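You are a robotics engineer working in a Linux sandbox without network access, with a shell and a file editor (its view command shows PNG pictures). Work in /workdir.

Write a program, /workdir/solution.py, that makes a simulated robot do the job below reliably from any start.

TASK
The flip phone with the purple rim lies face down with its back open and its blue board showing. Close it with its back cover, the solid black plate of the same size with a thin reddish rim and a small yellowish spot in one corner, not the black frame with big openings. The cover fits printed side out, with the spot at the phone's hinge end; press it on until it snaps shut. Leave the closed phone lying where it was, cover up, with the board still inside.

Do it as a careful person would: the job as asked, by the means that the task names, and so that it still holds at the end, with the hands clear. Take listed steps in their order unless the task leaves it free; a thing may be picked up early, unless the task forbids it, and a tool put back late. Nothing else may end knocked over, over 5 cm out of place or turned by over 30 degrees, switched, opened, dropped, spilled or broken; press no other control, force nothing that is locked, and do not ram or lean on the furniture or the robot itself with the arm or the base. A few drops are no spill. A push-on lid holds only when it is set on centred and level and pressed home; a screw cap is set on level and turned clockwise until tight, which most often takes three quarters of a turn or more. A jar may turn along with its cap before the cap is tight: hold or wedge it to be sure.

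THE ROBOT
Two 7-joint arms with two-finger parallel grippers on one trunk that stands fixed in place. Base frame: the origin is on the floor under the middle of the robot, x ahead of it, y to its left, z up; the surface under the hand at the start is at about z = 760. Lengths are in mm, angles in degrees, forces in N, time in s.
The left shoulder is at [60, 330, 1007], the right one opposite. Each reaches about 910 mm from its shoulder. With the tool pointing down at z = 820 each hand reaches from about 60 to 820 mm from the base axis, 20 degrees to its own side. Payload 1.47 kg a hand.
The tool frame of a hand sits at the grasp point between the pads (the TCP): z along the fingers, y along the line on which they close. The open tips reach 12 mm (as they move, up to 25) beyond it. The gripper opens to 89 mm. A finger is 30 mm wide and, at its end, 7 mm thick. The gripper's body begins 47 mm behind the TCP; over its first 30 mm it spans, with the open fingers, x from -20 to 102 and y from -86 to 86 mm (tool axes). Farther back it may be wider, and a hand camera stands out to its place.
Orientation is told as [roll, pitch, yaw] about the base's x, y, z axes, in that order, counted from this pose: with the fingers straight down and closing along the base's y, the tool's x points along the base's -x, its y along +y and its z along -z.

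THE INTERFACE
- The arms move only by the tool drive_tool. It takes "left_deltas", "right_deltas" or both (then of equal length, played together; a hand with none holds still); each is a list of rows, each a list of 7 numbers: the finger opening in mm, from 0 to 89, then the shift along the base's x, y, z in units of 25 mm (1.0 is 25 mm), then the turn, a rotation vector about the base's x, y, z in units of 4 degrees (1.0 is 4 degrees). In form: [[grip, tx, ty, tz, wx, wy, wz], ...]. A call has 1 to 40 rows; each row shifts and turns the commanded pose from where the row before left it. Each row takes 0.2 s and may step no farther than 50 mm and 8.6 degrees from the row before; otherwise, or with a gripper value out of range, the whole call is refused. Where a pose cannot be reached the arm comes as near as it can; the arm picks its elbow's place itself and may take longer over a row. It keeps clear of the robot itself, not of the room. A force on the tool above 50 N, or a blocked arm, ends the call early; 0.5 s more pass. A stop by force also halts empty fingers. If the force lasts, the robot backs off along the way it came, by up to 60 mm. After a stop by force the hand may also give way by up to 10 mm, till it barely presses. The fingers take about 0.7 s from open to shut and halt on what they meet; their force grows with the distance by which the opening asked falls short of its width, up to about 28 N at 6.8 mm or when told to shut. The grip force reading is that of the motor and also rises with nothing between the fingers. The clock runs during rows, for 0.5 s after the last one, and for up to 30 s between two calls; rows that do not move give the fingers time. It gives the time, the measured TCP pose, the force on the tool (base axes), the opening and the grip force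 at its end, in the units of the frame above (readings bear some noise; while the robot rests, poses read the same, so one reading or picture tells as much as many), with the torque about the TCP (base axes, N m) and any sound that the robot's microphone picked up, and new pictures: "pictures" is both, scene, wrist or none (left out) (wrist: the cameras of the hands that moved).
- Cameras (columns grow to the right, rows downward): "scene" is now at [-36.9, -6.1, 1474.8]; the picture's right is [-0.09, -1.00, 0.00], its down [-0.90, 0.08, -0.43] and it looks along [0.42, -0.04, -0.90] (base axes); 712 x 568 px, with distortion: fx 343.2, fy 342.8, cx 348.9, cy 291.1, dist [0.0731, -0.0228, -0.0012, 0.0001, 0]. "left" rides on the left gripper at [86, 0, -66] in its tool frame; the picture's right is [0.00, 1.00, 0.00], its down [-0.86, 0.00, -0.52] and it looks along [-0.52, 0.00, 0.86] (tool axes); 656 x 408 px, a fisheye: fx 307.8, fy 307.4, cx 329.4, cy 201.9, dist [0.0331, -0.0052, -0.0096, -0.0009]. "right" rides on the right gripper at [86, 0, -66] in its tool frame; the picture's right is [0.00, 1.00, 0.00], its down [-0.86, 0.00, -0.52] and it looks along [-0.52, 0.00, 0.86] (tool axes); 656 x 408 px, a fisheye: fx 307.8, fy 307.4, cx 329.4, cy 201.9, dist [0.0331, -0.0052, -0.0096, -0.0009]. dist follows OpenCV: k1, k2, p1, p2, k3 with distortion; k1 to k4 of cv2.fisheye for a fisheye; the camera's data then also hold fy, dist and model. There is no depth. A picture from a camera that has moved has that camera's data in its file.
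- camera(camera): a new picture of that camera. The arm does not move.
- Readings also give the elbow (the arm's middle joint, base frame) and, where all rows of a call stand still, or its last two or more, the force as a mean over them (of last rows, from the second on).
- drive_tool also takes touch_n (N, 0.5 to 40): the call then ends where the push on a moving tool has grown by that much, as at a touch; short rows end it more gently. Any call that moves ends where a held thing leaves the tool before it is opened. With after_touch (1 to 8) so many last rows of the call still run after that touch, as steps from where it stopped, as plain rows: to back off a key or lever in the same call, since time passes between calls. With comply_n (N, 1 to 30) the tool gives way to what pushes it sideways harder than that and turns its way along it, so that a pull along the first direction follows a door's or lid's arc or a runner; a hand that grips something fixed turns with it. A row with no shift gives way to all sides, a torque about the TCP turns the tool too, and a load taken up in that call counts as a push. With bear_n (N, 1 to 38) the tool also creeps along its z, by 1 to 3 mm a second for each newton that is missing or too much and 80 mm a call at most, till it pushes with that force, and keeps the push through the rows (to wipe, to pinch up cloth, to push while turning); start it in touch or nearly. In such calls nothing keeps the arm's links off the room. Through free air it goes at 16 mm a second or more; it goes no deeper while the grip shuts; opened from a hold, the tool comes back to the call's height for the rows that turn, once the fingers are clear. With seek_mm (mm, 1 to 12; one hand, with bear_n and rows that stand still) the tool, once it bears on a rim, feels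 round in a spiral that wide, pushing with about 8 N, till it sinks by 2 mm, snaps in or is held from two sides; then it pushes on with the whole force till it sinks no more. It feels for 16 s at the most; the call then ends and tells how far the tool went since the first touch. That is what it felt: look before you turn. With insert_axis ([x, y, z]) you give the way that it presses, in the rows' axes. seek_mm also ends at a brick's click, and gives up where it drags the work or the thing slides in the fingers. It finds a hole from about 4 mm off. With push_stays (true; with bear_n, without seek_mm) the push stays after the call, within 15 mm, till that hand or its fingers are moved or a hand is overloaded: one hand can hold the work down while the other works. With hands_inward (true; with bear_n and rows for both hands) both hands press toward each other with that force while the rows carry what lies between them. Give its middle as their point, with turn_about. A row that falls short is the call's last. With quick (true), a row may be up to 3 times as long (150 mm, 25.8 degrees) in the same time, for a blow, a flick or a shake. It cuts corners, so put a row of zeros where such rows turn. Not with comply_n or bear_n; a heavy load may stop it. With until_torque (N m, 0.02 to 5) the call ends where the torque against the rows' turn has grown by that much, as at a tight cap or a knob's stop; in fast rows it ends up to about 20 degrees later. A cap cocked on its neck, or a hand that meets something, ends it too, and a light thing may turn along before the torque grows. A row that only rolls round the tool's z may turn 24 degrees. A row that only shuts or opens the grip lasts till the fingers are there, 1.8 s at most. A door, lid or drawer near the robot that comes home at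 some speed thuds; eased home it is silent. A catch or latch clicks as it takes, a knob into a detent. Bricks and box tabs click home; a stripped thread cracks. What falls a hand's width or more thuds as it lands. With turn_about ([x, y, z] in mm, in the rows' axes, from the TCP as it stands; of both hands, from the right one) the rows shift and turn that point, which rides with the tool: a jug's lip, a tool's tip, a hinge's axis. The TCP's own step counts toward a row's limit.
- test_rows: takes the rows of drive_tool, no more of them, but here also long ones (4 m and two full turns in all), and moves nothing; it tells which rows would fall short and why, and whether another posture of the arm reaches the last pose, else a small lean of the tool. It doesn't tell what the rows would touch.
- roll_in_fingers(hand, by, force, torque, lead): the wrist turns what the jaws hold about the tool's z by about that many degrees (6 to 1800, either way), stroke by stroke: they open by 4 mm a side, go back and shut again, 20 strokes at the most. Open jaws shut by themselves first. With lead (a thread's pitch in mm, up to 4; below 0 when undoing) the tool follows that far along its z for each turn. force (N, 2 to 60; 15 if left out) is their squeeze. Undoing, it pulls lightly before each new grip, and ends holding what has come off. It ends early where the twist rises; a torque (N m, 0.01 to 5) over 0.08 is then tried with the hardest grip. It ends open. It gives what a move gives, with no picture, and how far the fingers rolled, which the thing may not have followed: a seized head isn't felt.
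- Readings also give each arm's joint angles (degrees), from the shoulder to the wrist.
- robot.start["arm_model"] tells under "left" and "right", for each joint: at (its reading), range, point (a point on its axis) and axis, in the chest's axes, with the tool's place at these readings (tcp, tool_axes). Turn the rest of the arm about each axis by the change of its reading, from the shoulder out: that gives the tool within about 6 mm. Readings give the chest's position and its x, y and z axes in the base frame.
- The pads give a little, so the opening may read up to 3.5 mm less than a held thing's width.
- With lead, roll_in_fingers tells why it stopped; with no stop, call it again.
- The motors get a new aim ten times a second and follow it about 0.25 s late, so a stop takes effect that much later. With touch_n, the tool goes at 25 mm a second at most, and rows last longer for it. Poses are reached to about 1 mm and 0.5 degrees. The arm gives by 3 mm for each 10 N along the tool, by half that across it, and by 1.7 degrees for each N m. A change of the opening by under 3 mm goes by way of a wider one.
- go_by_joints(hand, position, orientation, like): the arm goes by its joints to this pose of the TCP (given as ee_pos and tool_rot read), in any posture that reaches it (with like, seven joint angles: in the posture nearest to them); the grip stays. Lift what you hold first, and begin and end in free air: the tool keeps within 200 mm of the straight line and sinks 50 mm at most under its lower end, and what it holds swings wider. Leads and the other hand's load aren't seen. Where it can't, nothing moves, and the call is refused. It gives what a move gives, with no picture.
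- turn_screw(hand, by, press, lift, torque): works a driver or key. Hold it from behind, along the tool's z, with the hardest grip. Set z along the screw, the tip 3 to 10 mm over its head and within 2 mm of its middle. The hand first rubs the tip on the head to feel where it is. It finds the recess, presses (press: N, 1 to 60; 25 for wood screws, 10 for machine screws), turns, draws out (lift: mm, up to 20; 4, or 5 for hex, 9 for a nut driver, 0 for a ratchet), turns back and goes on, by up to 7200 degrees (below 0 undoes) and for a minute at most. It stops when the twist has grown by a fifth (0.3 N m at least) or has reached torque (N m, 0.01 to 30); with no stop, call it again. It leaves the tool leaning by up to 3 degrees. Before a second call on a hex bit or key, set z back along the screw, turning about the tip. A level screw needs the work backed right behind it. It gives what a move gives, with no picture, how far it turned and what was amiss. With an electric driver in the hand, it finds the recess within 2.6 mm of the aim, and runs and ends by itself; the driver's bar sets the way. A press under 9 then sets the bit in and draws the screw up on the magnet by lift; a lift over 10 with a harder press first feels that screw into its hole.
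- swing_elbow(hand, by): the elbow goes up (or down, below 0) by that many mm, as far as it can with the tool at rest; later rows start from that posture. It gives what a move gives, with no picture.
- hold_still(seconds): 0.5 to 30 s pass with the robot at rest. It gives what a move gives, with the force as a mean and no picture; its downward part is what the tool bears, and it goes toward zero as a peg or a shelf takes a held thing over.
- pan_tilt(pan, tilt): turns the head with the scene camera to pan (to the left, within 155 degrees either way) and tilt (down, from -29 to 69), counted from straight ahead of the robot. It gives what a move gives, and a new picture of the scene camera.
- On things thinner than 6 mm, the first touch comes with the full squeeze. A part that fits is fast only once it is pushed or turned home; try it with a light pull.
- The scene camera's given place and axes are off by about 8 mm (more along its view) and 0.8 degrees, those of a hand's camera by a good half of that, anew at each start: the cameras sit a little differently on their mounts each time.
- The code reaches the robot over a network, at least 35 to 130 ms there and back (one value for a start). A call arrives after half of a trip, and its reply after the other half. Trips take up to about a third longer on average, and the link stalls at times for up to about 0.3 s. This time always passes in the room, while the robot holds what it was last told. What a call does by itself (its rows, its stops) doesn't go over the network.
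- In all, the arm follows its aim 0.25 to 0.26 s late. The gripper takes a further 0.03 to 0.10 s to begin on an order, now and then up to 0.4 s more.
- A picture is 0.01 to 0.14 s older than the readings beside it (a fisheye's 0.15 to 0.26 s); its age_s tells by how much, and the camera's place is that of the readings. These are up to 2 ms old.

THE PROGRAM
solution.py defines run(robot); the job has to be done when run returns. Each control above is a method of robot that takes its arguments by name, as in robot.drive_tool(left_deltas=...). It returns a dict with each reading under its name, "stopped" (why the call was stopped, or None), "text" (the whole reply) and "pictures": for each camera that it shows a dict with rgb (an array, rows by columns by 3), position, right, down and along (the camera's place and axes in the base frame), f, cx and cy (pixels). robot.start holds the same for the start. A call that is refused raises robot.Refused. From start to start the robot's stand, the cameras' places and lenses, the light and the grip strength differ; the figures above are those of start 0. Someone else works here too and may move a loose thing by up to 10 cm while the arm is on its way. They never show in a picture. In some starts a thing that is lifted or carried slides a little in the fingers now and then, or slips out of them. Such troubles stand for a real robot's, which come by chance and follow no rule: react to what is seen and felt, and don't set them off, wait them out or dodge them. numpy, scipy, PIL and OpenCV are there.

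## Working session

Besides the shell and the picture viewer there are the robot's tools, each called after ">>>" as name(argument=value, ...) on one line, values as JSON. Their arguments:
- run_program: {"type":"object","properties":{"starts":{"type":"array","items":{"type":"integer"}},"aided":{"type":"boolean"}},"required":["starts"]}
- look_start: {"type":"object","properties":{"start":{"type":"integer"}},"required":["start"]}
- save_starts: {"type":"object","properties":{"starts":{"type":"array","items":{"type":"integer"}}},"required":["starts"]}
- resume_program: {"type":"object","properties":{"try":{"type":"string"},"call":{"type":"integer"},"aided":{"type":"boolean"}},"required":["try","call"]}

Start 0 reads:
time: 0.0
left_ee_pos: [484.7, 224.4, 1000.4]
left_tool_rot: [0.0, -0.1, 0.0]
left_contact_force: [0.7, -0.4, -0.2]
left_ft_torque: [0.01, -0.01, 0.0]
left_width: 88.3
left_finger_force: 0.0
left_joint angles: [94.1, -26.2, -69.2, 118.2, -25.6, 73.3, -145.2]
left_elbow: [118.1, 438.2, 1279.1]
right_ee_pos: [441.6, -138.5, 994.1]
right_tool_rot: [0.0, 0.0, 0.0]
right_contact_force: [0.1, -0.3, -0.5]
right_ft_torque: [0.0, 0.05, 0.0]
right_width: 88.8
right_finger_force: 0.0
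right_joint angles: [52.7, -10.0, -24.5, 122.2, -4.5, 66.9, -149.6]
right_elbow: [75.9, -346.9, 1304.5]
chest position: [-0.0, -0.2, 1007.0]
chest axes: [[1.0, 0.0, 0.0], [0.0, 1.0, 0.0], [0.0, 0.0, 1.0]]
head pan, tilt: [-5.4, 64.8]
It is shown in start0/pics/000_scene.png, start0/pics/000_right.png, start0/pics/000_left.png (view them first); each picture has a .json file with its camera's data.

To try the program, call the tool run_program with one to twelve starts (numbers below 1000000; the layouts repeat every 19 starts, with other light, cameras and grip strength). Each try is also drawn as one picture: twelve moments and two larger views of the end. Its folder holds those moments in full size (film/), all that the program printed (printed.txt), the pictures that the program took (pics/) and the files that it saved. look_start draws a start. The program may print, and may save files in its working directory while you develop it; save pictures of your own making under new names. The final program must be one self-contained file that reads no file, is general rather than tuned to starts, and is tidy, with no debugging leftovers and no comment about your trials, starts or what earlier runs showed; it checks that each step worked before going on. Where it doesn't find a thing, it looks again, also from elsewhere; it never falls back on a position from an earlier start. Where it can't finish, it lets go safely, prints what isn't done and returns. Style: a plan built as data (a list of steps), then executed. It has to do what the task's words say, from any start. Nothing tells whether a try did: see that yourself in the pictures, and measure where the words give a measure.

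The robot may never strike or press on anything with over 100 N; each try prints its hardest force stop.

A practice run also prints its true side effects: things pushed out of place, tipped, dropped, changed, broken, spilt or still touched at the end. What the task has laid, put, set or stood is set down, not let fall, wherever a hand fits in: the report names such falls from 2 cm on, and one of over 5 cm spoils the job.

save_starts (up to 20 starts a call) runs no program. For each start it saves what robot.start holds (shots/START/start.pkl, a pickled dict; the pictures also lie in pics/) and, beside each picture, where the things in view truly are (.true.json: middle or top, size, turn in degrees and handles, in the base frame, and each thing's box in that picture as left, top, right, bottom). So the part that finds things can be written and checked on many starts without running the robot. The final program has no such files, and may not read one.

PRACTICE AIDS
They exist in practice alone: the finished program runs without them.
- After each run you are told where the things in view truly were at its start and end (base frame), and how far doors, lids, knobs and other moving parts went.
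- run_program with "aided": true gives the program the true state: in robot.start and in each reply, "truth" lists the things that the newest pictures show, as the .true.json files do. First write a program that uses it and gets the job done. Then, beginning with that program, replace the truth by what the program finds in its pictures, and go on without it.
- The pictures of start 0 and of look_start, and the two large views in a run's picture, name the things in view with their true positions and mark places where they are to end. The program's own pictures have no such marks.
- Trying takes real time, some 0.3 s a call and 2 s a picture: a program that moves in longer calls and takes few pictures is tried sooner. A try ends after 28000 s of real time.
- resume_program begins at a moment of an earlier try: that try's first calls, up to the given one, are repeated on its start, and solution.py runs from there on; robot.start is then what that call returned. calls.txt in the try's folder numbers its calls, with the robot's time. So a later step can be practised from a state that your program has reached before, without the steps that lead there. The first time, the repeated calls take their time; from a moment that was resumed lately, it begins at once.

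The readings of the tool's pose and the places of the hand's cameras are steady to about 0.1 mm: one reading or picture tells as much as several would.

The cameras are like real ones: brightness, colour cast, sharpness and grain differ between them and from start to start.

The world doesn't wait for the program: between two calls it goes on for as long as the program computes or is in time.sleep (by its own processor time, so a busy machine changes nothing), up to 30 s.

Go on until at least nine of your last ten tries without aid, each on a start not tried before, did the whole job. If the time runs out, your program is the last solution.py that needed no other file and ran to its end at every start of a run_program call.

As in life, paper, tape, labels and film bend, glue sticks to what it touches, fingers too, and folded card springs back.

```bash
cd /workdir; ls -laR . | head -50; cat start0/pics/*.json; nproc; free -g; python3 -c "import cv2, scipy, numpy; print(cv2.__version__, scipy.__version__, numpy.__version__)"
```

```text
.:
total 16
drwxr-xr-x  4 agent agent 4096 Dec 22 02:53 .
drwxr-xr-x 22 root  root  4096 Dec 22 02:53 ..
drwxr-xr-x  2 agent agent 4096 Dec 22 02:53 pics
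drwxr-xr-x  3 agent agent 4096 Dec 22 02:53 start0

./pics:
total 8
drwxr-xr-x 2 agent agent 4096 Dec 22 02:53 .
drwxr-xr-x 4 agent agent 4096 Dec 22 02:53 ..

./start0:
total 12
drwxr-xr-x 3 agent agent 4096 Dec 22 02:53 .
drwxr-xr-x 4 agent agent 4096 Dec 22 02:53 ..
drwxr-xr-x 2 agent agent 4096 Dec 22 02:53 pics

./start0/pics:
total 1256
drwxr-xr-x 2 agent agent   4096 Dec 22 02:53 .
drwxr-xr-x 3 agent agent   4096 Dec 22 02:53 ..
-rw-r--r-- 1 agent agent    271 Jan  1  1970 000_left.json
-rw-r--r-- 1 agent agent 358563 Jan  1  1970 000_left.png
-rw-r--r-- 1 agent agent    270 Jan  1  1970 000_right.json
-rw-r--r-- 1 agent agent 401253 Jan  1  1970 000_right.png
-rw-r--r-- 1 agent agent    275 Jan  1  1970 000_scene.json
-rw-r--r-- 1 agent agent 503583 Jan  1  1970 000_scene.png
{"position": [399.8, 223.7, 1065.2], "right": [-0.0012, 1.0, 0.0006], "down": [0.8549, 0.0007, 0.5189], "along": [0.5189, 0.0011, -0.8549], "f": 307.8, "cx": 329.4, "cy": 201.9, "fy": 307.4, "dist": [0.0331, -0.0052, -0.0096, -0.0009], "model": "fisheye", "age_s": 0.217}{"position": [355.1, -138.9, 1058.8], "right": [-0.0002, 1.0, 0.0004], "down": [0.8554, -0.0, 0.5179], "along": [0.5179, 0.0005, -0.8554], "f": 307.8, "cx": 329.4, "cy": 201.9, "fy": 307.4, "dist": [0.0331, -0.0052, -0.0096, -0.0009], "model": "fisheye", "age_s": 0.172}{"position": [-36.9, -6.1, 1474.8], "right": [-0.0933, -0.9956, 0.0], "down": [-0.9006, 0.0844, -0.4264], "along": [0.4246, -0.0398, -0.9045], "f": 343.2, "cx": 348.9, "cy": 291.1, "fy": 342.8, "dist": [0.0731, -0.0228, -0.0012, 0.0001, 0], "model": "radial", "age_s": 0.113}2
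               total        used        free      shared  buff/cache   available
Mem:               3           0           3           0           0           3
Swap:              0           0           0
4.12.0 1.16.1 2.3.5
```

View /workdir/start0/pics/000_scene.png

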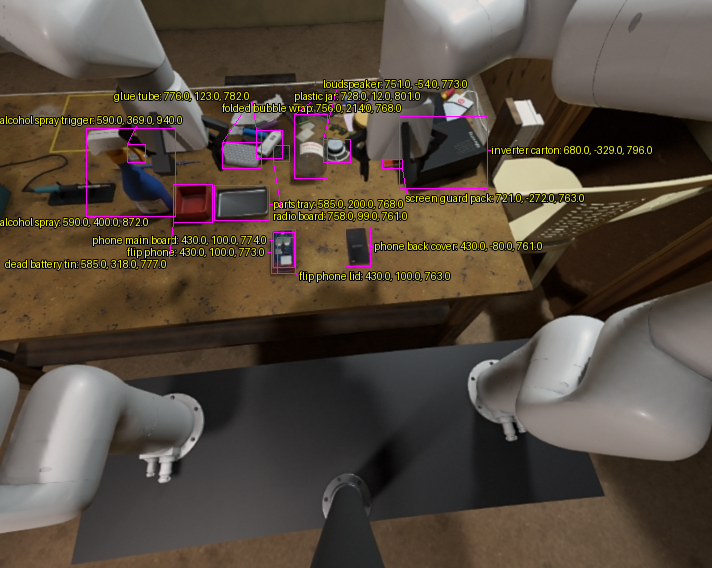

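View /workdir/start0/pics/000_right.png

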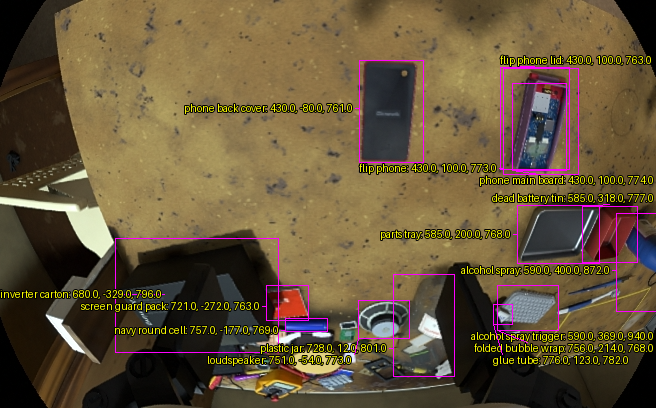

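View /workdir/start0/pics/000_left.png

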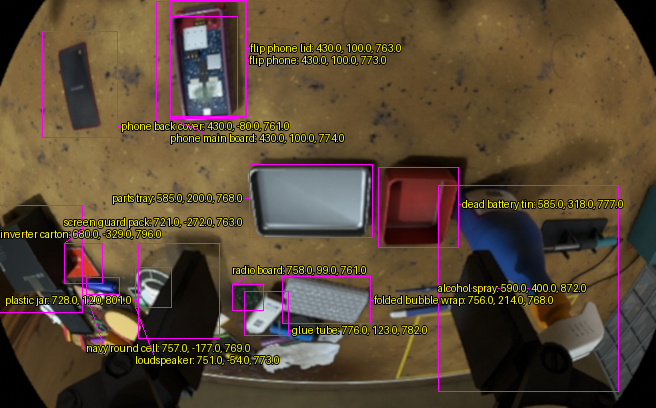

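>>> save_starts(starts=[0,1,2,3,4,5,6,7,8,9,10,11,12,13,14,15,16,17,18])

```text
shots/0: start.pkl, pics/000_scene.true.json, pics/000_right.true.json, pics/000_left.true.json
shots/1: start.pkl, pics/000_scene.true.json, pics/000_right.true.json, pics/000_left.true.json
shots/2: start.pkl, pics/000_scene.true.json, pics/000_right.true.json, pics/000_left.true.json
shots/3: start.pkl, pics/000_scene.true.json, pics/000_right.true.json, pics/000_left.true.json
shots/4: start.pkl, pics/000_scene.true.json, pics/000_right.true.json, pics/000_left.true.json
shots/5: start.pkl, pics/000_scene.true.json, pics/000_right.true.json, pics/000_left.true.json
shots/6: start.pkl, pics/000_scene.true.json, pics/000_right.true.json, pics/000_left.true.json
shots/7: start.pkl, pics/000_scene.true.json, pics/000_right.true.json, pics/000_left.true.json
shots/8: start.pkl, pics/000_scene.true.json, pics/000_right.true.json, pics/000_left.true.json
shots/9: start.pkl, pics/000_scene.true.json, pics/000_right.true.json, pics/000_left.true.json
shots/10: start.pkl, pics/000_scene.true.json, pics/000_right.true.json, pics/000_left.true.json
shots/11: start.pkl, pics/000_scene.true.json, pics/000_right.true.json, pics/000_left.true.json
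shots/12: start.pkl, pics/000_scene.true.json, pics/000_right.true.json, pics/000_left.true.json
shots/13: start.pkl, pics/000_scene.true.json, pics/000_right.true.json, pics/000_left.true.json
shots/14: start.pkl, pics/000_scene.true.json, pics/000_right.true.json, pics/000_left.true.json
shots/15: start.pkl, pics/000_scene.true.json, pics/000_right.true.json, pics/000_left.true.json
shots/16: start.pkl, pics/000_scene.true.json, pics/000_right.true.json, pics/000_left.true.json
shots/17: start.pkl, pics/000_scene.true.json, pics/000_right.true.json, pics/000_left.true.json
shots/18: start.pkl, pics/000_scene.true.json, pics/000_right.true.json, pics/000_left.true.json
```

```bash
cd /workdir; ls shots/0 shots/0/pics; cat shots/0/pics/000_scene.true.json; echo; python3 -c "
import pickle
d=pickle.load(open('shots/0/start.pkl','rb'))
for k,v in d.items():
    if k=='pictures':
        for c,p in v.items(): print(c,{a:(b if a!='rgb' else b.shape) for a,b in p.items()})
    else: print(k,repr(v))
"
```

```text
shots/0:
pics
start.pkl

shots/0/pics:
000_left.json
000_left.png
000_left.true.json
000_right.json
000_right.png
000_right.true.json
000_scene.json
000_scene.png
000_scene.true.json
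{"time_s": 0.0, "things": [{"name": "flip phone", "centre": [430.0, 100.0, 773.0], "size": [52.0, 106.0, 12.0], "yaw": 90.0, "tilt": 0, "foot_top_z": [767.0, 779.0], "box": [271, 229, 295, 273]}, {"name": "alcohol spray trigger", "centre": [590.0, 369.0, 940.0], "handles": [[590.0, 363.0, 935.0]], "moves": "turns", "axis": [1.0, 0.0, 0.0], "pivot": [590.0, 374.0, 963.0], "now": -0.0, "shut_open": [0.0, 20.0], "box": [127, 144, 145, 162]}, {"name": "phone back cover", "centre": [430.0, -80.0, 761.0], "size": [52.0, 106.0, 2.0], "yaw": 90.0, "tilt": 0, "foot_top_z": [760.0, 762.0], "box": [345, 227, 370, 266]}, {"name": "parts tray", "centre": [585.0, 200.0, 768.0], "size": [130.0, 90.0, 16.0], "yaw": 90.0, "tilt": 0, "foot_top_z": [760.0, 776.0], "box": [214, 185, 269, 220]}, {"name": "alcohol spray", "centre": [590.0, 400.0, 872.0], "size": [99.0, 52.0, 225.0], "yaw": 90.0, "tilt": 0, "foot_top_z": [760.0, 985.0], "box": [86, 128, 175, 216]}, {"name": "phone main board", "centre": [430.0, 100.0, 774.0], "size": [45.0, 100.0, 8.0], "yaw": 90.0, "tilt": 4, "foot_top_z": [767.0, 781.0], "box": [273, 232, 294, 267]}, {"name": "dead battery tin", "centre": [585.0, 318.0, 777.0], "size": [75.0, 85.0, 35.0], "yaw": 90.0, "tilt": 0, "foot_top_z": [760.0, 795.0], "box": [173, 184, 212, 222]}, {"name": "flip phone lid", "centre": [430.0, 100.0, 763.0], "handles": [[482.0, 100.0, 763.0]], "moves": "turns", "axis": [0.0, 1.0, 0.0], "pivot": [374.0, 100.0, 767.0], "now": -0.0, "shut_open": [0.0, 160.0], "box": [277, 237, 295, 273]}, {"name": "folded bubble wrap", "centre": [756.0, 214.0, 768.0], "size": [120.0, 70.0, 16.0], "yaw": 73.0, "tilt": 0, "foot_top_z": [760.0, 776.0], "box": [222, 142, 261, 168]}, {"name": "inverter carton", "centre": [680.0, -329.0, 796.0], "size": [190.0,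 125.0, 62.0], "yaw": 105.0, "tilt": 5, "foot_top_z": [760.0, 833.0], "box": [399, 116, 487, 188]}, {"name": "plastic jar", "centre": [728.0, 12.0, 801.0], "size": [81.0, 81.0, 150.0], "yaw": 86.0, "tilt": 90, "foot_top_z": [760.0, 841.0], "box": [294, 114, 327, 178]}, {"name": "glue tube", "centre": [776.0, 123.0, 782.0], "size": [32.0, 102.0, 13.0], "yaw": 58.0, "tilt": 0, "foot_top_z": [776.0, 789.0], "box": [256, 130, 282, 158]}, {"name": "radio board", "centre": [758.0, 99.0, 761.0], "size": [40.0, 52.0, 2.0], "yaw": 98.0, "tilt": 0, "foot_top_z": [760.0, 762.0], "box": [273, 145, 289, 161]}, {"name": "screen guard pack", "centre": [721.0, -272.0, 763.0], "size": [190.0, 62.0, 7.0], "yaw": 100.0, "tilt": 0, "foot_top_z": [760.0, 767.0], "box": [382, 159, 402, 168]}, {"name": "navy round cell", "centre": [757.0, -177.0, 769.0], "size": [66.0, 17.0, 17.0], "yaw": 92.0, "tilt": 0, "foot_top_z": [760.0, 777.0]}, {"name": "loudspeaker", "centre": [751.0, -54.0, 773.0], "size": [82.0, 80.0, 26.0], "yaw": 90.0, "tilt": 0, "foot_top_z": [760.0, 786.0], "box": [323, 139, 350, 162]}]}
stopped None
text 'time: 0.0\nleft_ee_pos: [484.7, 224.4, 1000.4]\nleft_tool_rot: [0.0, -0.1, 0.0]\nleft_contact_force: [0.7, -0.4, -0.2]\nleft_ft_torque: [0.01, -0.01, 0.0]\nleft_width: 88.3\nleft_finger_force: 0.0\nleft_joint angles: [94.1, -26.2, -69.2, 118.2, -25.6, 73.3, -145.2]\nleft_elbow: [118.1, 438.2, 1279.1]\nright_ee_pos: [441.6, -138.5, 994.1]\nright_tool_rot: [0.0, 0.0, 0.0]\nright_contact_force: [0.1, -0.3, -0.5]\nright_ft_torque: [0.0, 0.05, 0.0]\nright_width: 88.8\nright_finger_force: 0.0\nright_joint angles: [52.7, -10.0, -24.5, 122.2, -4.5, 66.9, -149.6]\nright_elbow: [75.9, -346.9, 1304.5]\nchest position: [-0.0, -0.2, 1007.0]\nchest axes: [[1.0, 0.0, 0.0], [0.0, 1.0, 0.0], [0.0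, 0.0, 1.0]]\nhead pan, tilt: [-5.4, 64.8]'
time 0.0
left_ee_pos [484.7, 224.4, 1000.4]
left_tool_rot [0.0, -0.1, 0.0]
left_contact_force [0.7, -0.4, -0.2]
left_ft_torque [0.01, -0.01, 0.0]
left_width 88.3
left_finger_force 0.0
left_joint angles [94.1, -26.2, -69.2, 118.2, -25.6, 73.3, -145.2]
left_elbow [118.1, 438.2, 1279.1]
right_ee_pos [441.6, -138.5, 994.1]
right_tool_rot [0.0, 0.0, 0.0]
right_contact_force [0.1, -0.3, -0.5]
right_ft_torque [0.0, 0.05, 0.0]
right_width 88.8
right_finger_force 0.0
right_joint angles [52.7, -10.0, -24.5, 122.2, -4.5, 66.9, -149.6]
right_elbow [75.9, -346.9, 1304.5]
chest position [-0.0, -0.2, 1007.0]
chest axes [[1.0, 0.0, 0.0], [0.0, 1.0, 0.0], [0.0, 0.0, 1.0]]
head pan, tilt [-5.4, 64.8]
scene {'position': array([ -36.9,   -6.1, 1474.8]), 'right': array([-0.0933, -0.9956,  0.    ]), 'down': array([-0.9006,  0.0844, -0.4264]), 'along': array([ 0.4246, -0.0398, -0.9045]), 'f': 343.2, 'cx': 348.9, 'cy': 291.1, 'fy': 342.8, 'dist': array([ 0.0731, -0.0228, -0.0012,  0.0001,  0.    ]), 'model': 'radial', 'age_s': 0.113, 'rgb': (568, 712, 3)}
right {'position': array([ 355.1, -138.9, 1058.8]), 'right': array([-2.e-04,  1.e+00,  4.e-04]), 'down': array([ 0.8554, -0.    ,  0.5179]), 'along': array([ 5.179e-01,  5.000e-04, -8.554e-01]), 'f': 307.8, 'cx': 329.4, 'cy': 201.9, 'fy': 307.4, 'dist': array([ 0.0331, -0.0052, -0.0096, -0.0009]), 'model': 'fisheye', 'age_s': 0.172, 'rgb': (408, 656, 3)}
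left {'position': array([ 399.8,  223.7, 1065.2]), 'right': array([-1.2e-03,  1.0e+00,  6.0e-04]), 'down': array([8.549e-01, 7.000e-04, 5.189e-01]), 'along': array([ 0.5189,  0.0011, -0.8549]), 'f': 307.8, 'cx': 329.4, 'cy': 201.9, 'fy': 307.4, 'dist': array([ 0.0331, -0.0052, -0.0096, -0.0009]), 'model': 'fisheye', 'age_s': 0.217, 'rgb': (408, 656, 3)}
arm_model {'left': {'at': [94.07, -26.19, -69.23, 118.22, -25.56, 73.3, -145.19], 'range': [[-175.0, 175.0], [-116.0, 118.0], [-175.0, 175.0], [-3.0, 181.0], [-175.0, 175.0], [-95.0, 178.0], [-175.0, 175.0]], 'point': [[60.0, 330.0, 0.0], [60.0, 330.0, 0.0], [69.2, 459.0, 262.9], [117.0, 438.8, 271.1], [422.0, 267.7, 240.1], [422.0, 267.7, 240.1], [484.6, 224.4, 143.2]], 'axis': [[0.0, 0.0, -1.0], [0.9975, -0.071, 0.0], [-0.0313, -0.4402, -0.8974], [0.4133, 0.8117, -0.4126], [-0.7871, 0.5463, 0.2864], [0.5704, 0.8214, 0.0008], [-0.0014, 0.0, 1.0]], 'slides': [False, False, False, False, False, False, False], 'tcp': [484.8, 224.4, -6.6], 'tool_axes': [[-1.0, -0.0006, -0.0014], [-0.0006, 1.0, 0.0], [0.0014, 0.0, -1.0]]}, 'right': {'at': [52.73, -10.01, -24.45, 122.25, -4.48, 66.94, -149.64], 'range': [[-175.0, 175.0], [-116.0, 118.0], [-175.0, 175.0], [-3.0, 181.0], [-175.0, 175.0], [-95.0, 178.0], [-175.0, 175.0]], 'point': [[60.0, -330.0, 0.0], [60.0, -330.0, 0.0], [29.2, -370.5, 288.5], [75.0, -346.2, 296.8], [376.0, -176.8, 233.8], [376.0, -176.8, 233.8], [441.6, -138.4, 136.8]], 'axis': [[0.0, 0.0, 1.0], [-0.7958, 0.6056, 0.0], [-0.1052, -0.1383, 0.9848], [-0.4776, 0.8757, 0.0719], [0.7939, 0.4651, -0.3917], [-0.5055, 0.8628, 0.0001], [-0.0001, 0.0, -1.0]], 'slides': [False, False, False, False, False, False, False], 'tcp': [441.6, -138.4, -13.0], 'tool_axes': [[-1.0, 0.0, 0.0001], [0.0, 1.0, 0.0], [-0.0001, 0.0, -1.0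]]}}
```

```bash
cd /workdir; cat > summ.py <<'E'
import json,pickle,sys
for s in range(19):
    d=pickle.load(open(f'shots/{s}/start.pkl','rb'))
    T={}
    for c in ['scene','left','right']:
        for t in json.load(open(f'shots/{s}/pics/000_{c}.true.json'))['things']: T[t['name']]=t
    print(s,d['left_ee_pos'],d['right_ee_pos'],d['head pan, tilt'],d['chest position'])
    for n,t in T.items():
        if 'phone' in n or 'frame' in n or 'cover' in n:
            print('   ',n,t['centre'],t.get('size'),t.get('yaw'),t.get('tilt'),t.get('foot_top_z'),t.get('pivot',''))
    print('    others:',[(n,t['centre'][:2]) for n,t in T.items() if 'phone' not in n and t['centre'][0]<640])
E
python3 summ.py
python3 -c "
from PIL import Image
W=Image.new('RGB',(5*400,4*260))
for s in range(19):
    im=Image.open(f'shots/{s}/pics/000_scene.png').crop((150,90,550,350))
    W.paste(im,((s%5)*400,(s//5)*260))
W.save('pics/all_scene.png')
"
```

```text
0 [484.7, 224.4, 1000.4] [441.6, -138.5, 994.1] [-5.4, 64.8] [-0.0, -0.2, 1007.0]
    flip phone [430.0, 100.0, 773.0] [52.0, 106.0, 12.0] 90.0 0 [767.0, 779.0] 
    phone back cover [430.0, -80.0, 761.0] [52.0, 106.0, 2.0] 90.0 0 [760.0, 762.0] 
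    phone main board [430.0, 100.0, 774.0] [45.0, 100.0, 8.0] 90.0 4 [767.0, 781.0] 
    flip phone lid [430.0, 100.0, 763.0] None None None None [374.0, 100.0, 767.0]
    others: [('alcohol spray trigger', [590.0, 369.0]), ('parts tray', [585.0, 200.0]), ('alcohol spray', [590.0, 400.0]), ('dead battery tin', [585.0, 318.0])]
1 [451.3, 101.4, 970.8] [418.4, -197.6, 1029.2] [-22.2, 65.1] [0.1, 0.1, 1006.9]
    flip phone [380.0, 50.0, 773.0] [52.0, 106.0, 12.0] 90.0 0 [767.0, 779.0] 
    phone main board [380.0, 50.0, 774.0] [45.0, 100.0, 8.0] 90.0 4 [767.0, 781.0] 
    flip phone lid [380.0, 50.0, 763.0] None None None None [324.0, 50.0, 767.0]
    phone back cover [380.0, -130.0, 761.0] [52.0, 106.0, 2.0] 90.0 0 [760.0, 762.0] 
    others: [('parts tray', [535.0, 150.0]), ('alcohol spray trigger', [540.0, 320.0]), ('dead battery tin', [535.0, 268.0]), ('alcohol spray', [540.0, 350.0]), ('inverter carton', [630.0, -379.0])]
2 [520.6, 176.8, 978.0] [434.9, -158.6, 1055.8] [14.2, 57.7] [0.0, 0.0, 1007.0]
    flip phone [380.0, 100.0, 773.0] [52.0, 106.0, 12.0] 90.0 0 [767.0, 779.0] 
    phone main board [380.0, 100.0, 774.0] [45.0, 100.0, 8.0] 90.0 4 [767.0, 781.0] 
    flip phone lid [380.0, 100.0, 763.0] None None None None [324.0, 100.0, 767.0]
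    phone back cover [380.0, -80.0, 761.0] [52.0, 106.0, 2.0] 90.0 0 [760.0, 762.0] 
    others: [('alcohol spray trigger', [540.0, 370.0]), ('parts tray', [535.0, 200.0]), ('dead battery tin', [535.0, 318.0]), ('battery spring pins', [370.0, 92.0]), ('alcohol spray', [540.0, 400.0]), ('display spring pins', [338.0, 100.0])]
3 [422.0, 189.8, 1014.1] [434.5, -160.4, 1051.4] [-3.9, 64.0] [-0.0, -0.0, 1006.9]
    flip phone [430.0, 100.0, 773.0] [52.0, 106.0, 12.0] 90.0 0 [767.0, 779.0] 
    phone main board [430.0, 100.0, 774.0] [45.0, 100.0, 8.0] 90.0 4 [767.0, 781.0] 
    flip phone lid [430.0, 100.0, 763.0] None None None None [374.0, 100.0, 767.0]
    phone back cover [430.0, -80.0, 761.0] [52.0, 106.0, 2.0] 90.0 0 [760.0, 762.0] 
    others: [('alcohol spray trigger', [590.0, 370.0]), ('parts tray', [585.0, 200.0]), ('dead battery tin', [585.0, 318.0]), ('alcohol spray', [590.0, 400.0])]
4 [452.9, 94.6, 1009.3] [419.3, -195.8, 1013.9] [16.7, 51.9] [-0.1, 0.1, 1006.9]
    flip phone [380.0, 50.0, 773.0] [52.0, 106.0, 12.0] 90.0 0 [767.0, 779.0] 
    phone main board [380.0, 50.0, 774.0] [45.0, 100.0, 8.0] 90.0 4 [767.0, 781.0] 
    flip phone lid [380.0, 50.0, 763.0] None None None None [324.0, 50.0, 767.0]
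    phone back cover [380.0, -130.0, 761.0] [52.0, 106.0, 2.0] 90.0 0 [760.0, 762.0] 
    others: [('alcohol spray trigger', [540.0, 320.0]), ('parts tray', [535.0, 150.0]), ('dead battery tin', [535.0, 268.0]), ('alcohol spray', [540.0, 350.0]), ('inverter carton', [630.0, -379.0])]
5 [481.0, 232.3, 989.5] [632.1, -197.6, 978.7] [-19.8, 58.7] [0.0, 0.1, 1007.0]
    flip phone [380.0, 100.0, 773.0] [52.0, 106.0, 12.0] 90.0 0 [767.0, 779.0] 
    keypad phone [752.0, -201.0, 765.0] [56.0, 135.0, 11.0] -6.0 0 [760.0, 771.0] 
    small display frame [719.0, -110.0, 761.0] [26.0, 18.0, 2.0] 102.0 0 [760.0, 762.0] 
    earphone cable offcut [746.0, -283.0, 764.0] None None None None 
    others: [('alcohol spray trigger', [540.0, 370.0]), ('inverter carton', [630.0, -329.0]), ('parts tray', [535.0, 200.0]), ('alcohol spray', [540.0, 400.0]), ('dead battery tin', [535.0, 318.0])]
6 [412.9, 209.2, 1019.1] [461.8, -231.2, 993.7] [-9.2, 58.3] [0.1, 0.1, 1007.0]
    flip phone [430.0, 100.0, 773.0] [52.0, 106.0, 12.0] 90.0 0 [767.0, 779.0] 
    phone main board [430.0, 100.0, 774.0] [45.0, 100.0, 8.0] 90.0 4 [767.0, 781.0] 
    flip phone lid [430.0, 100.0, 763.0] None None None None [374.0, 100.0, 767.0]
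    phone back cover [430.0, -80.0, 761.0] [52.0, 106.0, 2.0] 90.0 0 [760.0, 762.0] 
    small display frame [769.0, -110.0, 761.0] [26.0, 18.0, 2.0] 102.0 0 [760.0, 762.0] 
    others: [('parts tray', [585.0, 200.0]), ('alcohol spray', [590.0, 400.0]), ('dead battery tin', [585.0, 318.0])]
7 [435.9, 155.8, 998.5] [438.8, -274.0, 999.4] [7.0, 60.3] [0.0, -0.1, 1006.9]
    flip phone [380.0, 50.0, 773.0] [52.0, 106.0, 12.0] 90.0 0 [767.0, 779.0] 
    phone main board [380.0, 50.0, 774.0] [45.0, 100.0, 8.0] 90.0 4 [767.0, 781.0] 
    flip phone lid [380.0, 50.0, 763.0] None None None None [324.0, 50.0, 767.0]
    phone back cover [380.0, -130.0, 761.0] [52.0, 106.0, 2.0] 90.0 0 [760.0, 762.0] 
    others: [('alcohol spray trigger', [540.0, 320.0]), ('parts tray', [535.0, 150.0]), ('battery spring pins', [370.0, 42.0]), ('display spring pins', [338.0, 50.0]), ('dead battery tin', [535.0, 268.0]), ('alcohol spray', [540.0, 350.0]), ('inverter carton', [630.0, -379.0])]
8 [565.8, 324.1, 1003.7] [437.8, -150.5, 992.4] [-0.5, 64.0] [-0.1, 0.2, 1007.1]
    flip phone [380.0, 100.0, 773.0] [52.0, 106.0, 12.0] 90.0 0 [767.0, 779.0] 
    phone back cover [380.0, -80.0, 761.0] [52.0, 106.0, 2.0] 90.0 0 [760.0, 762.0] 
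    phone main board [380.0, 100.0, 774.0] [45.0, 100.0, 8.0] 90.0 4 [767.0, 781.0] 
    others: [('alcohol spray trigger', [540.0, 370.0]), ('alcohol spray', [540.0, 400.0]), ('dead battery tin', [535.0, 318.0]), ('parts tray', [535.0, 200.0]), ('inverter carton', [630.0, -329.0]), ('battery spring pins', [370.0, 92.0])]
9 [415.7, 203.3, 1036.8] [440.4, -143.1, 1064.0] [-13.7, 62.3] [-0.1, 0.0, 1006.8]
    flip phone [430.0, 100.0, 773.0] [52.0, 106.0, 12.0] 90.0 0 [767.0, 779.0] 
    phone main board [430.0, 100.0, 774.0] [45.0, 100.0, 8.0] 90.0 4 [767.0, 781.0] 
    flip phone lid [430.0, 100.0, 763.0] None None None None [374.0, 100.0, 767.0]
    phone back cover [430.0, -80.0, 761.0] [52.0, 106.0, 2.0] 90.0 0 [760.0, 762.0] 
    small display frame [769.0, -110.0, 761.0] [26.0, 18.0, 2.0] 102.0 0 [760.0, 762.0] 
    others: [('alcohol spray trigger', [590.0, 370.0]), ('parts tray', [585.0, 200.0]), ('alcohol spray', [590.0, 400.0]), ('dead battery tin', [585.0, 318.0])]
10 [445.0, 127.2, 1034.7] [388.7, -250.9, 1068.0] [-18.3, 56.6] [-0.1, -0.0, 1007.0]
    flip phone [380.0, 50.0, 773.0] [52.0, 106.0, 12.0] 90.0 0 [767.0, 779.0] 
    phone main board [380.0, 50.0, 774.0] [45.0, 100.0, 8.0] 90.0 4 [767.0, 781.0] 
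    flip phone lid [380.0, 50.0, 763.0] None None None None [324.0, 50.0, 767.0]
    phone back cover [380.0, -130.0, 761.0] [52.0, 106.0, 2.0] 90.0 0 [760.0, 762.0] 
    others: [('alcohol spray trigger', [540.0, 320.0]), ('parts tray', [535.0, 150.0]), ('dead battery tin', [535.0, 268.0]), ('alcohol spray', [540.0, 350.0]), ('inverter carton', [630.0, -379.0])]
11 [422.5, 189.2, 1030.6] [459.9, -205.5, 977.5] [-5.6, 48.8] [-0.2, 0.0, 1007.0]
    flip phone [380.0, 100.0, 773.0] [52.0, 106.0, 12.0] 90.0 0 [767.0, 779.0] 
    phone back cover [380.0, -80.0, 761.0] [52.0, 106.0, 2.0] 90.0 0 [760.0, 762.0] 
    phone main board [380.0, 100.0, 774.0] [45.0, 100.0, 8.0] 90.0 4 [767.0, 781.0] 
    flip phone lid [380.0, 100.0, 763.0] None None None None [324.0, 100.0, 767.0]
    small display frame [719.0, -110.0, 761.0] [26.0, 18.0, 2.0] 102.0 0 [760.0, 762.0] 
    others: [('alcohol spray trigger', [540.0, 370.0]), ('inverter carton', [630.0, -329.0]), ('battery spring pins', [370.0, 92.0]), ('display spring pins', [338.0, 100.0]), ('parts tray', [535.0, 200.0]), ('alcohol spray', [540.0, 400.0]), ('dead battery tin', [535.0, 318.0])]
12 [489.9, 243.0, 976.0] [371.4, -123.5, 1072.9] [10.4, 65.4] [0.1, 0.1, 1007.1]
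    flip phone [430.0, 100.0, 773.0] [52.0, 106.0, 12.0] 90.0 0 [767.0, 779.0] 
    phone main board [430.0, 100.0, 774.0] [45.0, 100.0, 8.0] 90.0 4 [767.0, 781.0] 
    flip phone lid [430.0, 100.0, 763.0] None None None None [374.0, 100.0, 767.0]
    phone back cover [430.0, -80.0, 761.0] [52.0, 106.0, 2.0] 90.0 0 [760.0, 762.0] 
    others: [('alcohol spray', [590.0, 400.0]), ('parts tray', [585.0, 200.0]), ('dead battery tin', [585.0, 318.0]), ('battery spring pins', [420.0, 92.0]), ('display spring pins', [388.0, 100.0])]
13 [506.9, 197.8, 993.7] [548.8, -349.6, 1041.0] [-15.0, 65.6] [0.0, 0.0, 1006.8]
    flip phone [380.0, 50.0, 773.0] [52.0, 106.0, 12.0] 90.0 0 [767.0, 779.0] 
    phone main board [380.0, 50.0, 774.0] [45.0, 100.0, 8.0] 90.0 4 [767.0, 781.0] 
    flip phone lid [380.0, 50.0, 763.0] None None None None [324.0, 50.0, 767.0]
    others: [('alcohol spray trigger', [540.0, 319.0]), ('alcohol spray', [540.0, 350.0]), ('dead battery tin', [535.0, 268.0]), ('parts tray', [535.0, 150.0]), ('inverter carton', [630.0, -379.0]), ('battery spring pins', [370.0, 42.0]), ('wall charger', [620.0, -586.0]), ('display spring pins', [338.0, 50.0])]
14 [412.8, 209.0, 1026.9] [424.1, -185.7, 1059.3] [17.4, 68.8] [-0.1, -0.0, 1007.1]
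    flip phone [380.0, 100.0, 773.0] [52.0, 106.0, 12.0] 90.0 0 [767.0, 779.0] 
    phone main board [380.0, 100.0, 774.0] [45.0, 100.0, 8.0] 90.0 4 [767.0, 781.0] 
    flip phone lid [380.0, 100.0, 763.0] None None None None [324.0, 100.0, 767.0]
    phone back cover [380.0, -80.0, 761.0] [52.0, 106.0, 2.0] 90.0 0 [760.0, 762.0] 
    others: [('alcohol spray trigger', [540.0, 370.0]), ('parts tray', [535.0, 200.0]), ('alcohol spray', [540.0, 400.0]), ('dead battery tin', [535.0, 318.0]), ('inverter carton', [630.0, -329.0])]
15 [436.4, 153.9, 997.6] [400.5, -232.2, 1063.1] [-14.7, 61.3] [-0.1, -0.1, 1006.9]
    flip phone [380.0, 50.0, 773.0] [52.0, 106.0, 12.0] 90.0 0 [767.0, 779.0] 
    phone main board [380.0, 50.0, 774.0] [45.0, 100.0, 8.0] 90.0 4 [767.0, 781.0] 
    flip phone lid [380.0, 50.0, 763.0] None None None None [324.0, 50.0, 767.0]
    phone back cover [380.0, -130.0, 761.0] [52.0, 106.0, 2.0] 90.0 0 [760.0, 762.0] 
    others: [('alcohol spray trigger', [540.0, 320.0]), ('parts tray', [535.0, 150.0]), ('dead battery tin', [535.0, 268.0]), ('alcohol spray', [540.0, 350.0]), ('inverter carton', [630.0, -379.0])]
16 [426.3, 180.0, 1017.3] [458.7, -212.6, 1007.3] [19.8, 61.2] [-0.1, -0.0, 1007.2]
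    flip phone [380.0, 100.0, 773.0] [52.0, 106.0, 12.0] 90.0 0 [767.0, 779.0] 
    phone main board [380.0, 100.0, 774.0] [45.0, 100.0, 8.0] 90.0 4 [767.0, 781.0] 
    flip phone lid [380.0, 100.0, 763.0] None None None None [324.0, 100.0, 767.0]
    phone back cover [380.0, -80.0, 761.0] [52.0, 106.0, 2.0] 90.0 0 [760.0, 762.0] 
    small display frame [719.0, -110.0, 761.0] [26.0, 18.0, 2.0] 102.0 0 [760.0, 762.0] 
    others: [('alcohol spray trigger', [540.0, 370.0]), ('battery spring pins', [370.0, 92.0]), ('parts tray', [535.0, 200.0]), ('inverter carton', [630.0, -329.0]), ('dead battery tin', [535.0, 318.0]), ('alcohol spray', [540.0, 400.0])]
17 [403.0, 227.7, 1057.0] [424.4, -185.1, 1063.5] [-5.7, 54.9] [-0.0, 0.0, 1006.9]
    flip phone [380.0, 100.0, 773.0] [52.0, 106.0, 12.0] 90.0 0 [767.0, 779.0] 
    phone main board [380.0, 100.0, 774.0] [45.0, 100.0, 8.0] 90.0 4 [767.0, 781.0] 
    flip phone lid [380.0, 100.0, 763.0] None None None None [324.0, 100.0, 767.0]
    phone back cover [380.0, -80.0, 761.0] [52.0, 106.0, 2.0] 90.0 0 [760.0, 762.0] 
    small display frame [719.0, -110.0, 761.0] [26.0, 18.0, 2.0] 102.0 0 [760.0, 762.0] 
    others: [('alcohol spray trigger', [540.0, 370.0]), ('alcohol spray', [540.0, 400.0]), ('parts tray', [535.0, 200.0]), ('dead battery tin', [535.0, 318.0]), ('inverter carton', [630.0, -329.0])]
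18 [422.5, 189.1, 1059.4] [432.5, -164.6, 1034.1] [-13.1, 68.8] [-0.1, -0.1, 1007.0]
    flip phone [380.0, 100.0, 773.0] [52.0, 106.0, 12.0] 90.0 0 [767.0, 779.0] 
    phone back cover [380.0, -80.0, 761.0] [52.0, 106.0, 2.0] 90.0 0 [760.0, 762.0] 
    phone main board [380.0, 100.0, 774.0] [45.0, 100.0, 8.0] 90.0 4 [767.0, 781.0] 
    flip phone lid [380.0, 100.0, 763.0] None None None None [324.0, 100.0, 767.0]
    small display frame [719.0, -110.0, 761.0] [26.0, 18.0, 2.0] 102.0 0 [760.0, 762.0] 
    others: [('alcohol spray trigger', [540.0, 370.0]), ('parts tray', [535.0, 200.0]), ('alcohol spray', [540.0, 400.0]), ('dead battery tin', [535.0, 318.0]), ('inverter carton', [630.0, -329.0])]
```

View /workdir/pics/all_scene.png

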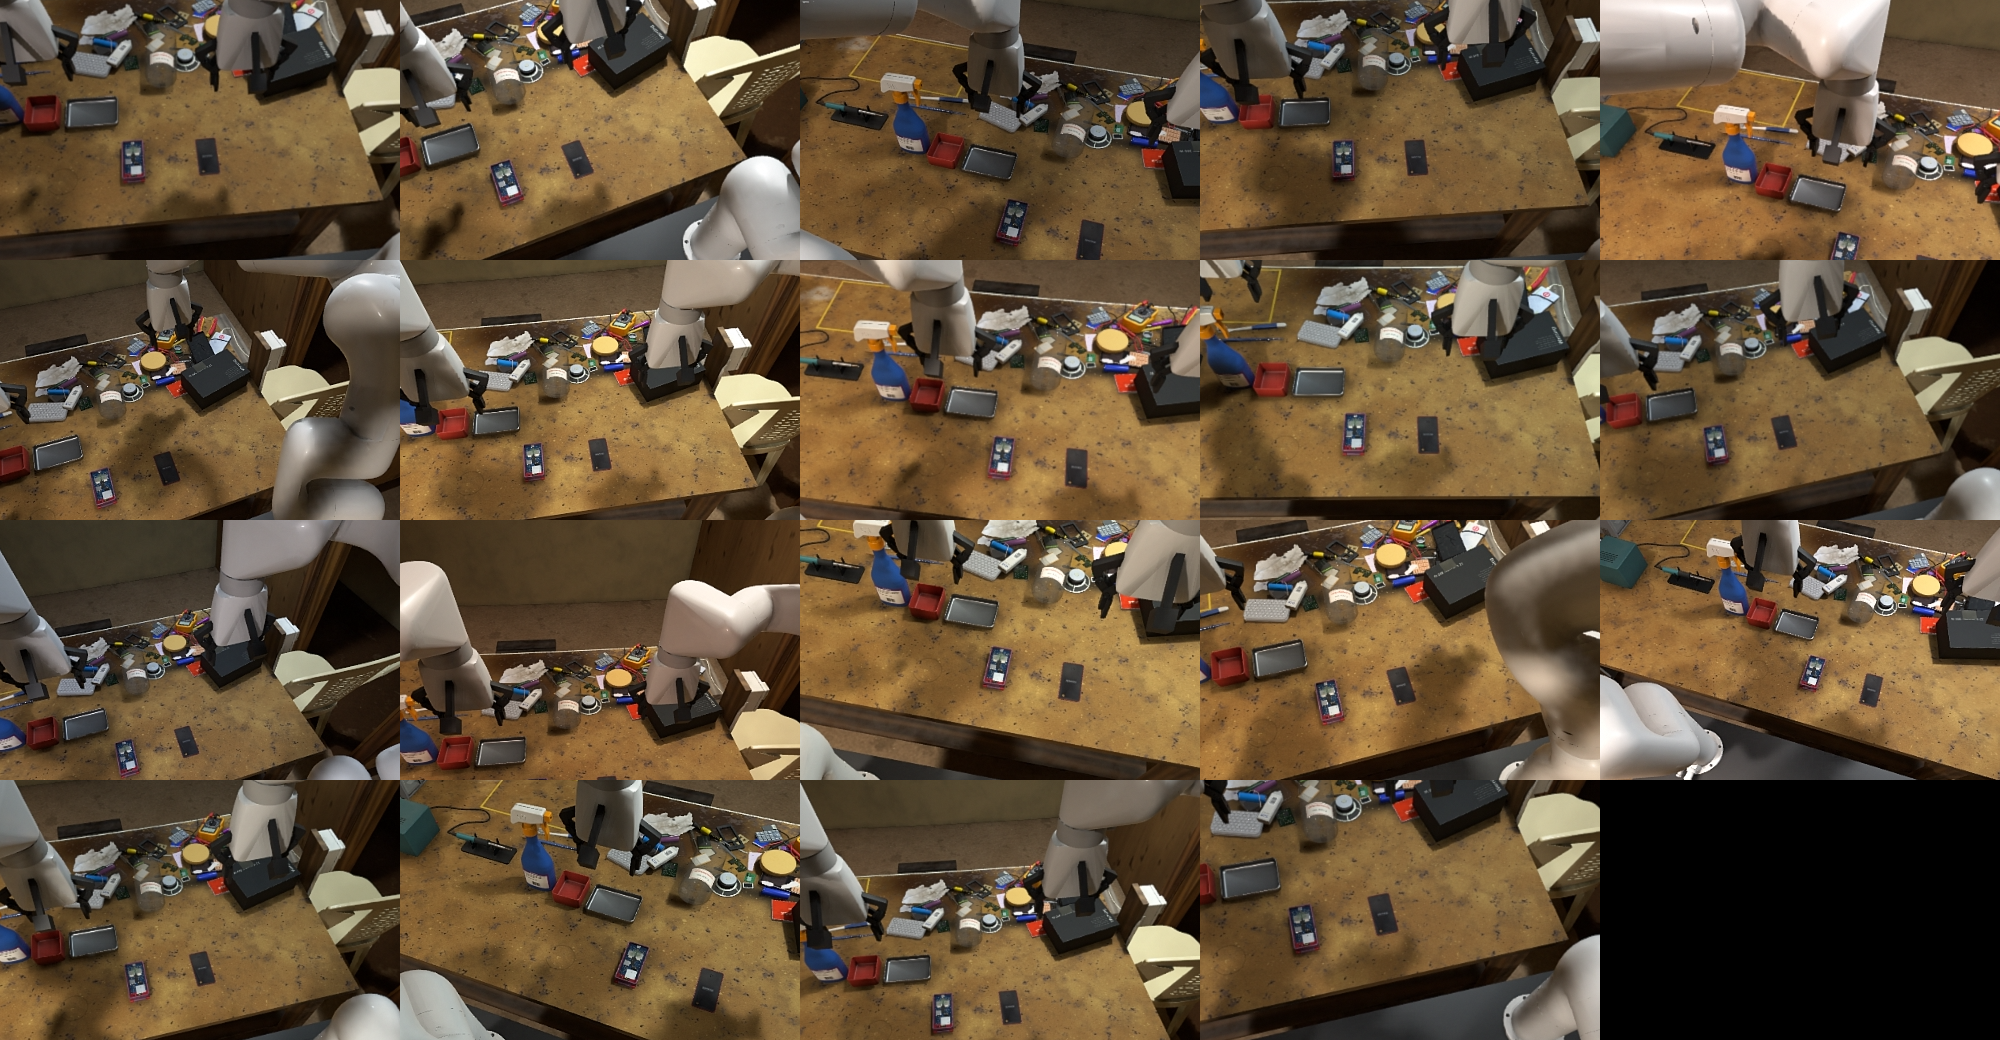

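```bash
cd /workdir; python3 -c "
from PIL import Image
import json
W=Image.new('RGB',(10*200,4*260))
for s in range(19):
    im=Image.open(f'shots/{s}/pics/000_right.png')
    T={t['name']:t for t in json.load(open(f'shots/{s}/pics/000_right.true.json'))['things']}
    for k,n in enumerate(['phone back cover','flip phone']):
        if n in T and 'box' in T[n]:
            b=T[n]['box'];cx=(b[0]+b[2])//2;cy=(b[1]+b[3])//2
            W.paste(im.crop((cx-50,cy-65,cx+50,cy+65)).resize((200,260),Image.BICUBIC),((s%5)*400+200*k,(s//5)*260))
W.save('pics/all_r.png')
"
cat > solution.py <<'E'
import numpy as np
from scipy.spatial.transform import Rotation as Rot
def run(robot):
    st={'r':robot.start}
    T={t['name']:t for t in robot.start['truth']}
    print(robot.start['truth'])
    def go(hand,p,rpy=(0,0,0),grip=89,**kw):
        r=st['r']
        p0=np.array(r[hand+'_ee_pos']);R0=Rot.from_euler('xyz',r[hand+'_tool_rot'],degrees=True)
        R1=Rot.from_euler('xyz',rpy,degrees=True)
        d=np.array(p)-p0;w=(R1*R0.inv()).as_rotvec(degrees=True)
        n=int(max(1,np.ceil(np.linalg.norm(d)/30),np.ceil(np.linalg.norm(w)/6)))
        rows=[[grip,*(d/n/25),*(w/n/4)]]*n+[[grip,0,0,0,0,0,0]]*2
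        st['r']=robot.drive_tool(**{hand+'_deltas':rows},**kw)
        print(st['r']['text'])
        return st['r']
    c=np.array(T['phone back cover']['centre']);p=np.array(T['flip phone']['centre'])
    go('left',[420,330,1100])
    go('right',c+[0,0,100],pictures='wrist')
    go('right',c+[0,0,40],pictures='wrist')
    go('right',c+[50,0,60],(0,30,0),pictures='wrist')
    go('right',p+[50,0,60],(0,30,0),pictures='wrist')
    go('right',p+[0,0,40],pictures='wrist')
    go('right',p+[0,0,100],pictures='both')
    go('right',p+[0,0,30],(0,0,90),pictures='wrist')
    go('right',p+[0,0,30],(0,0,0),grip=0,pictures='wrist')
    go('right',p+[0,0,30],(0,0,0),grip=52,pictures='wrist')
E
```

```text
(no output)
```

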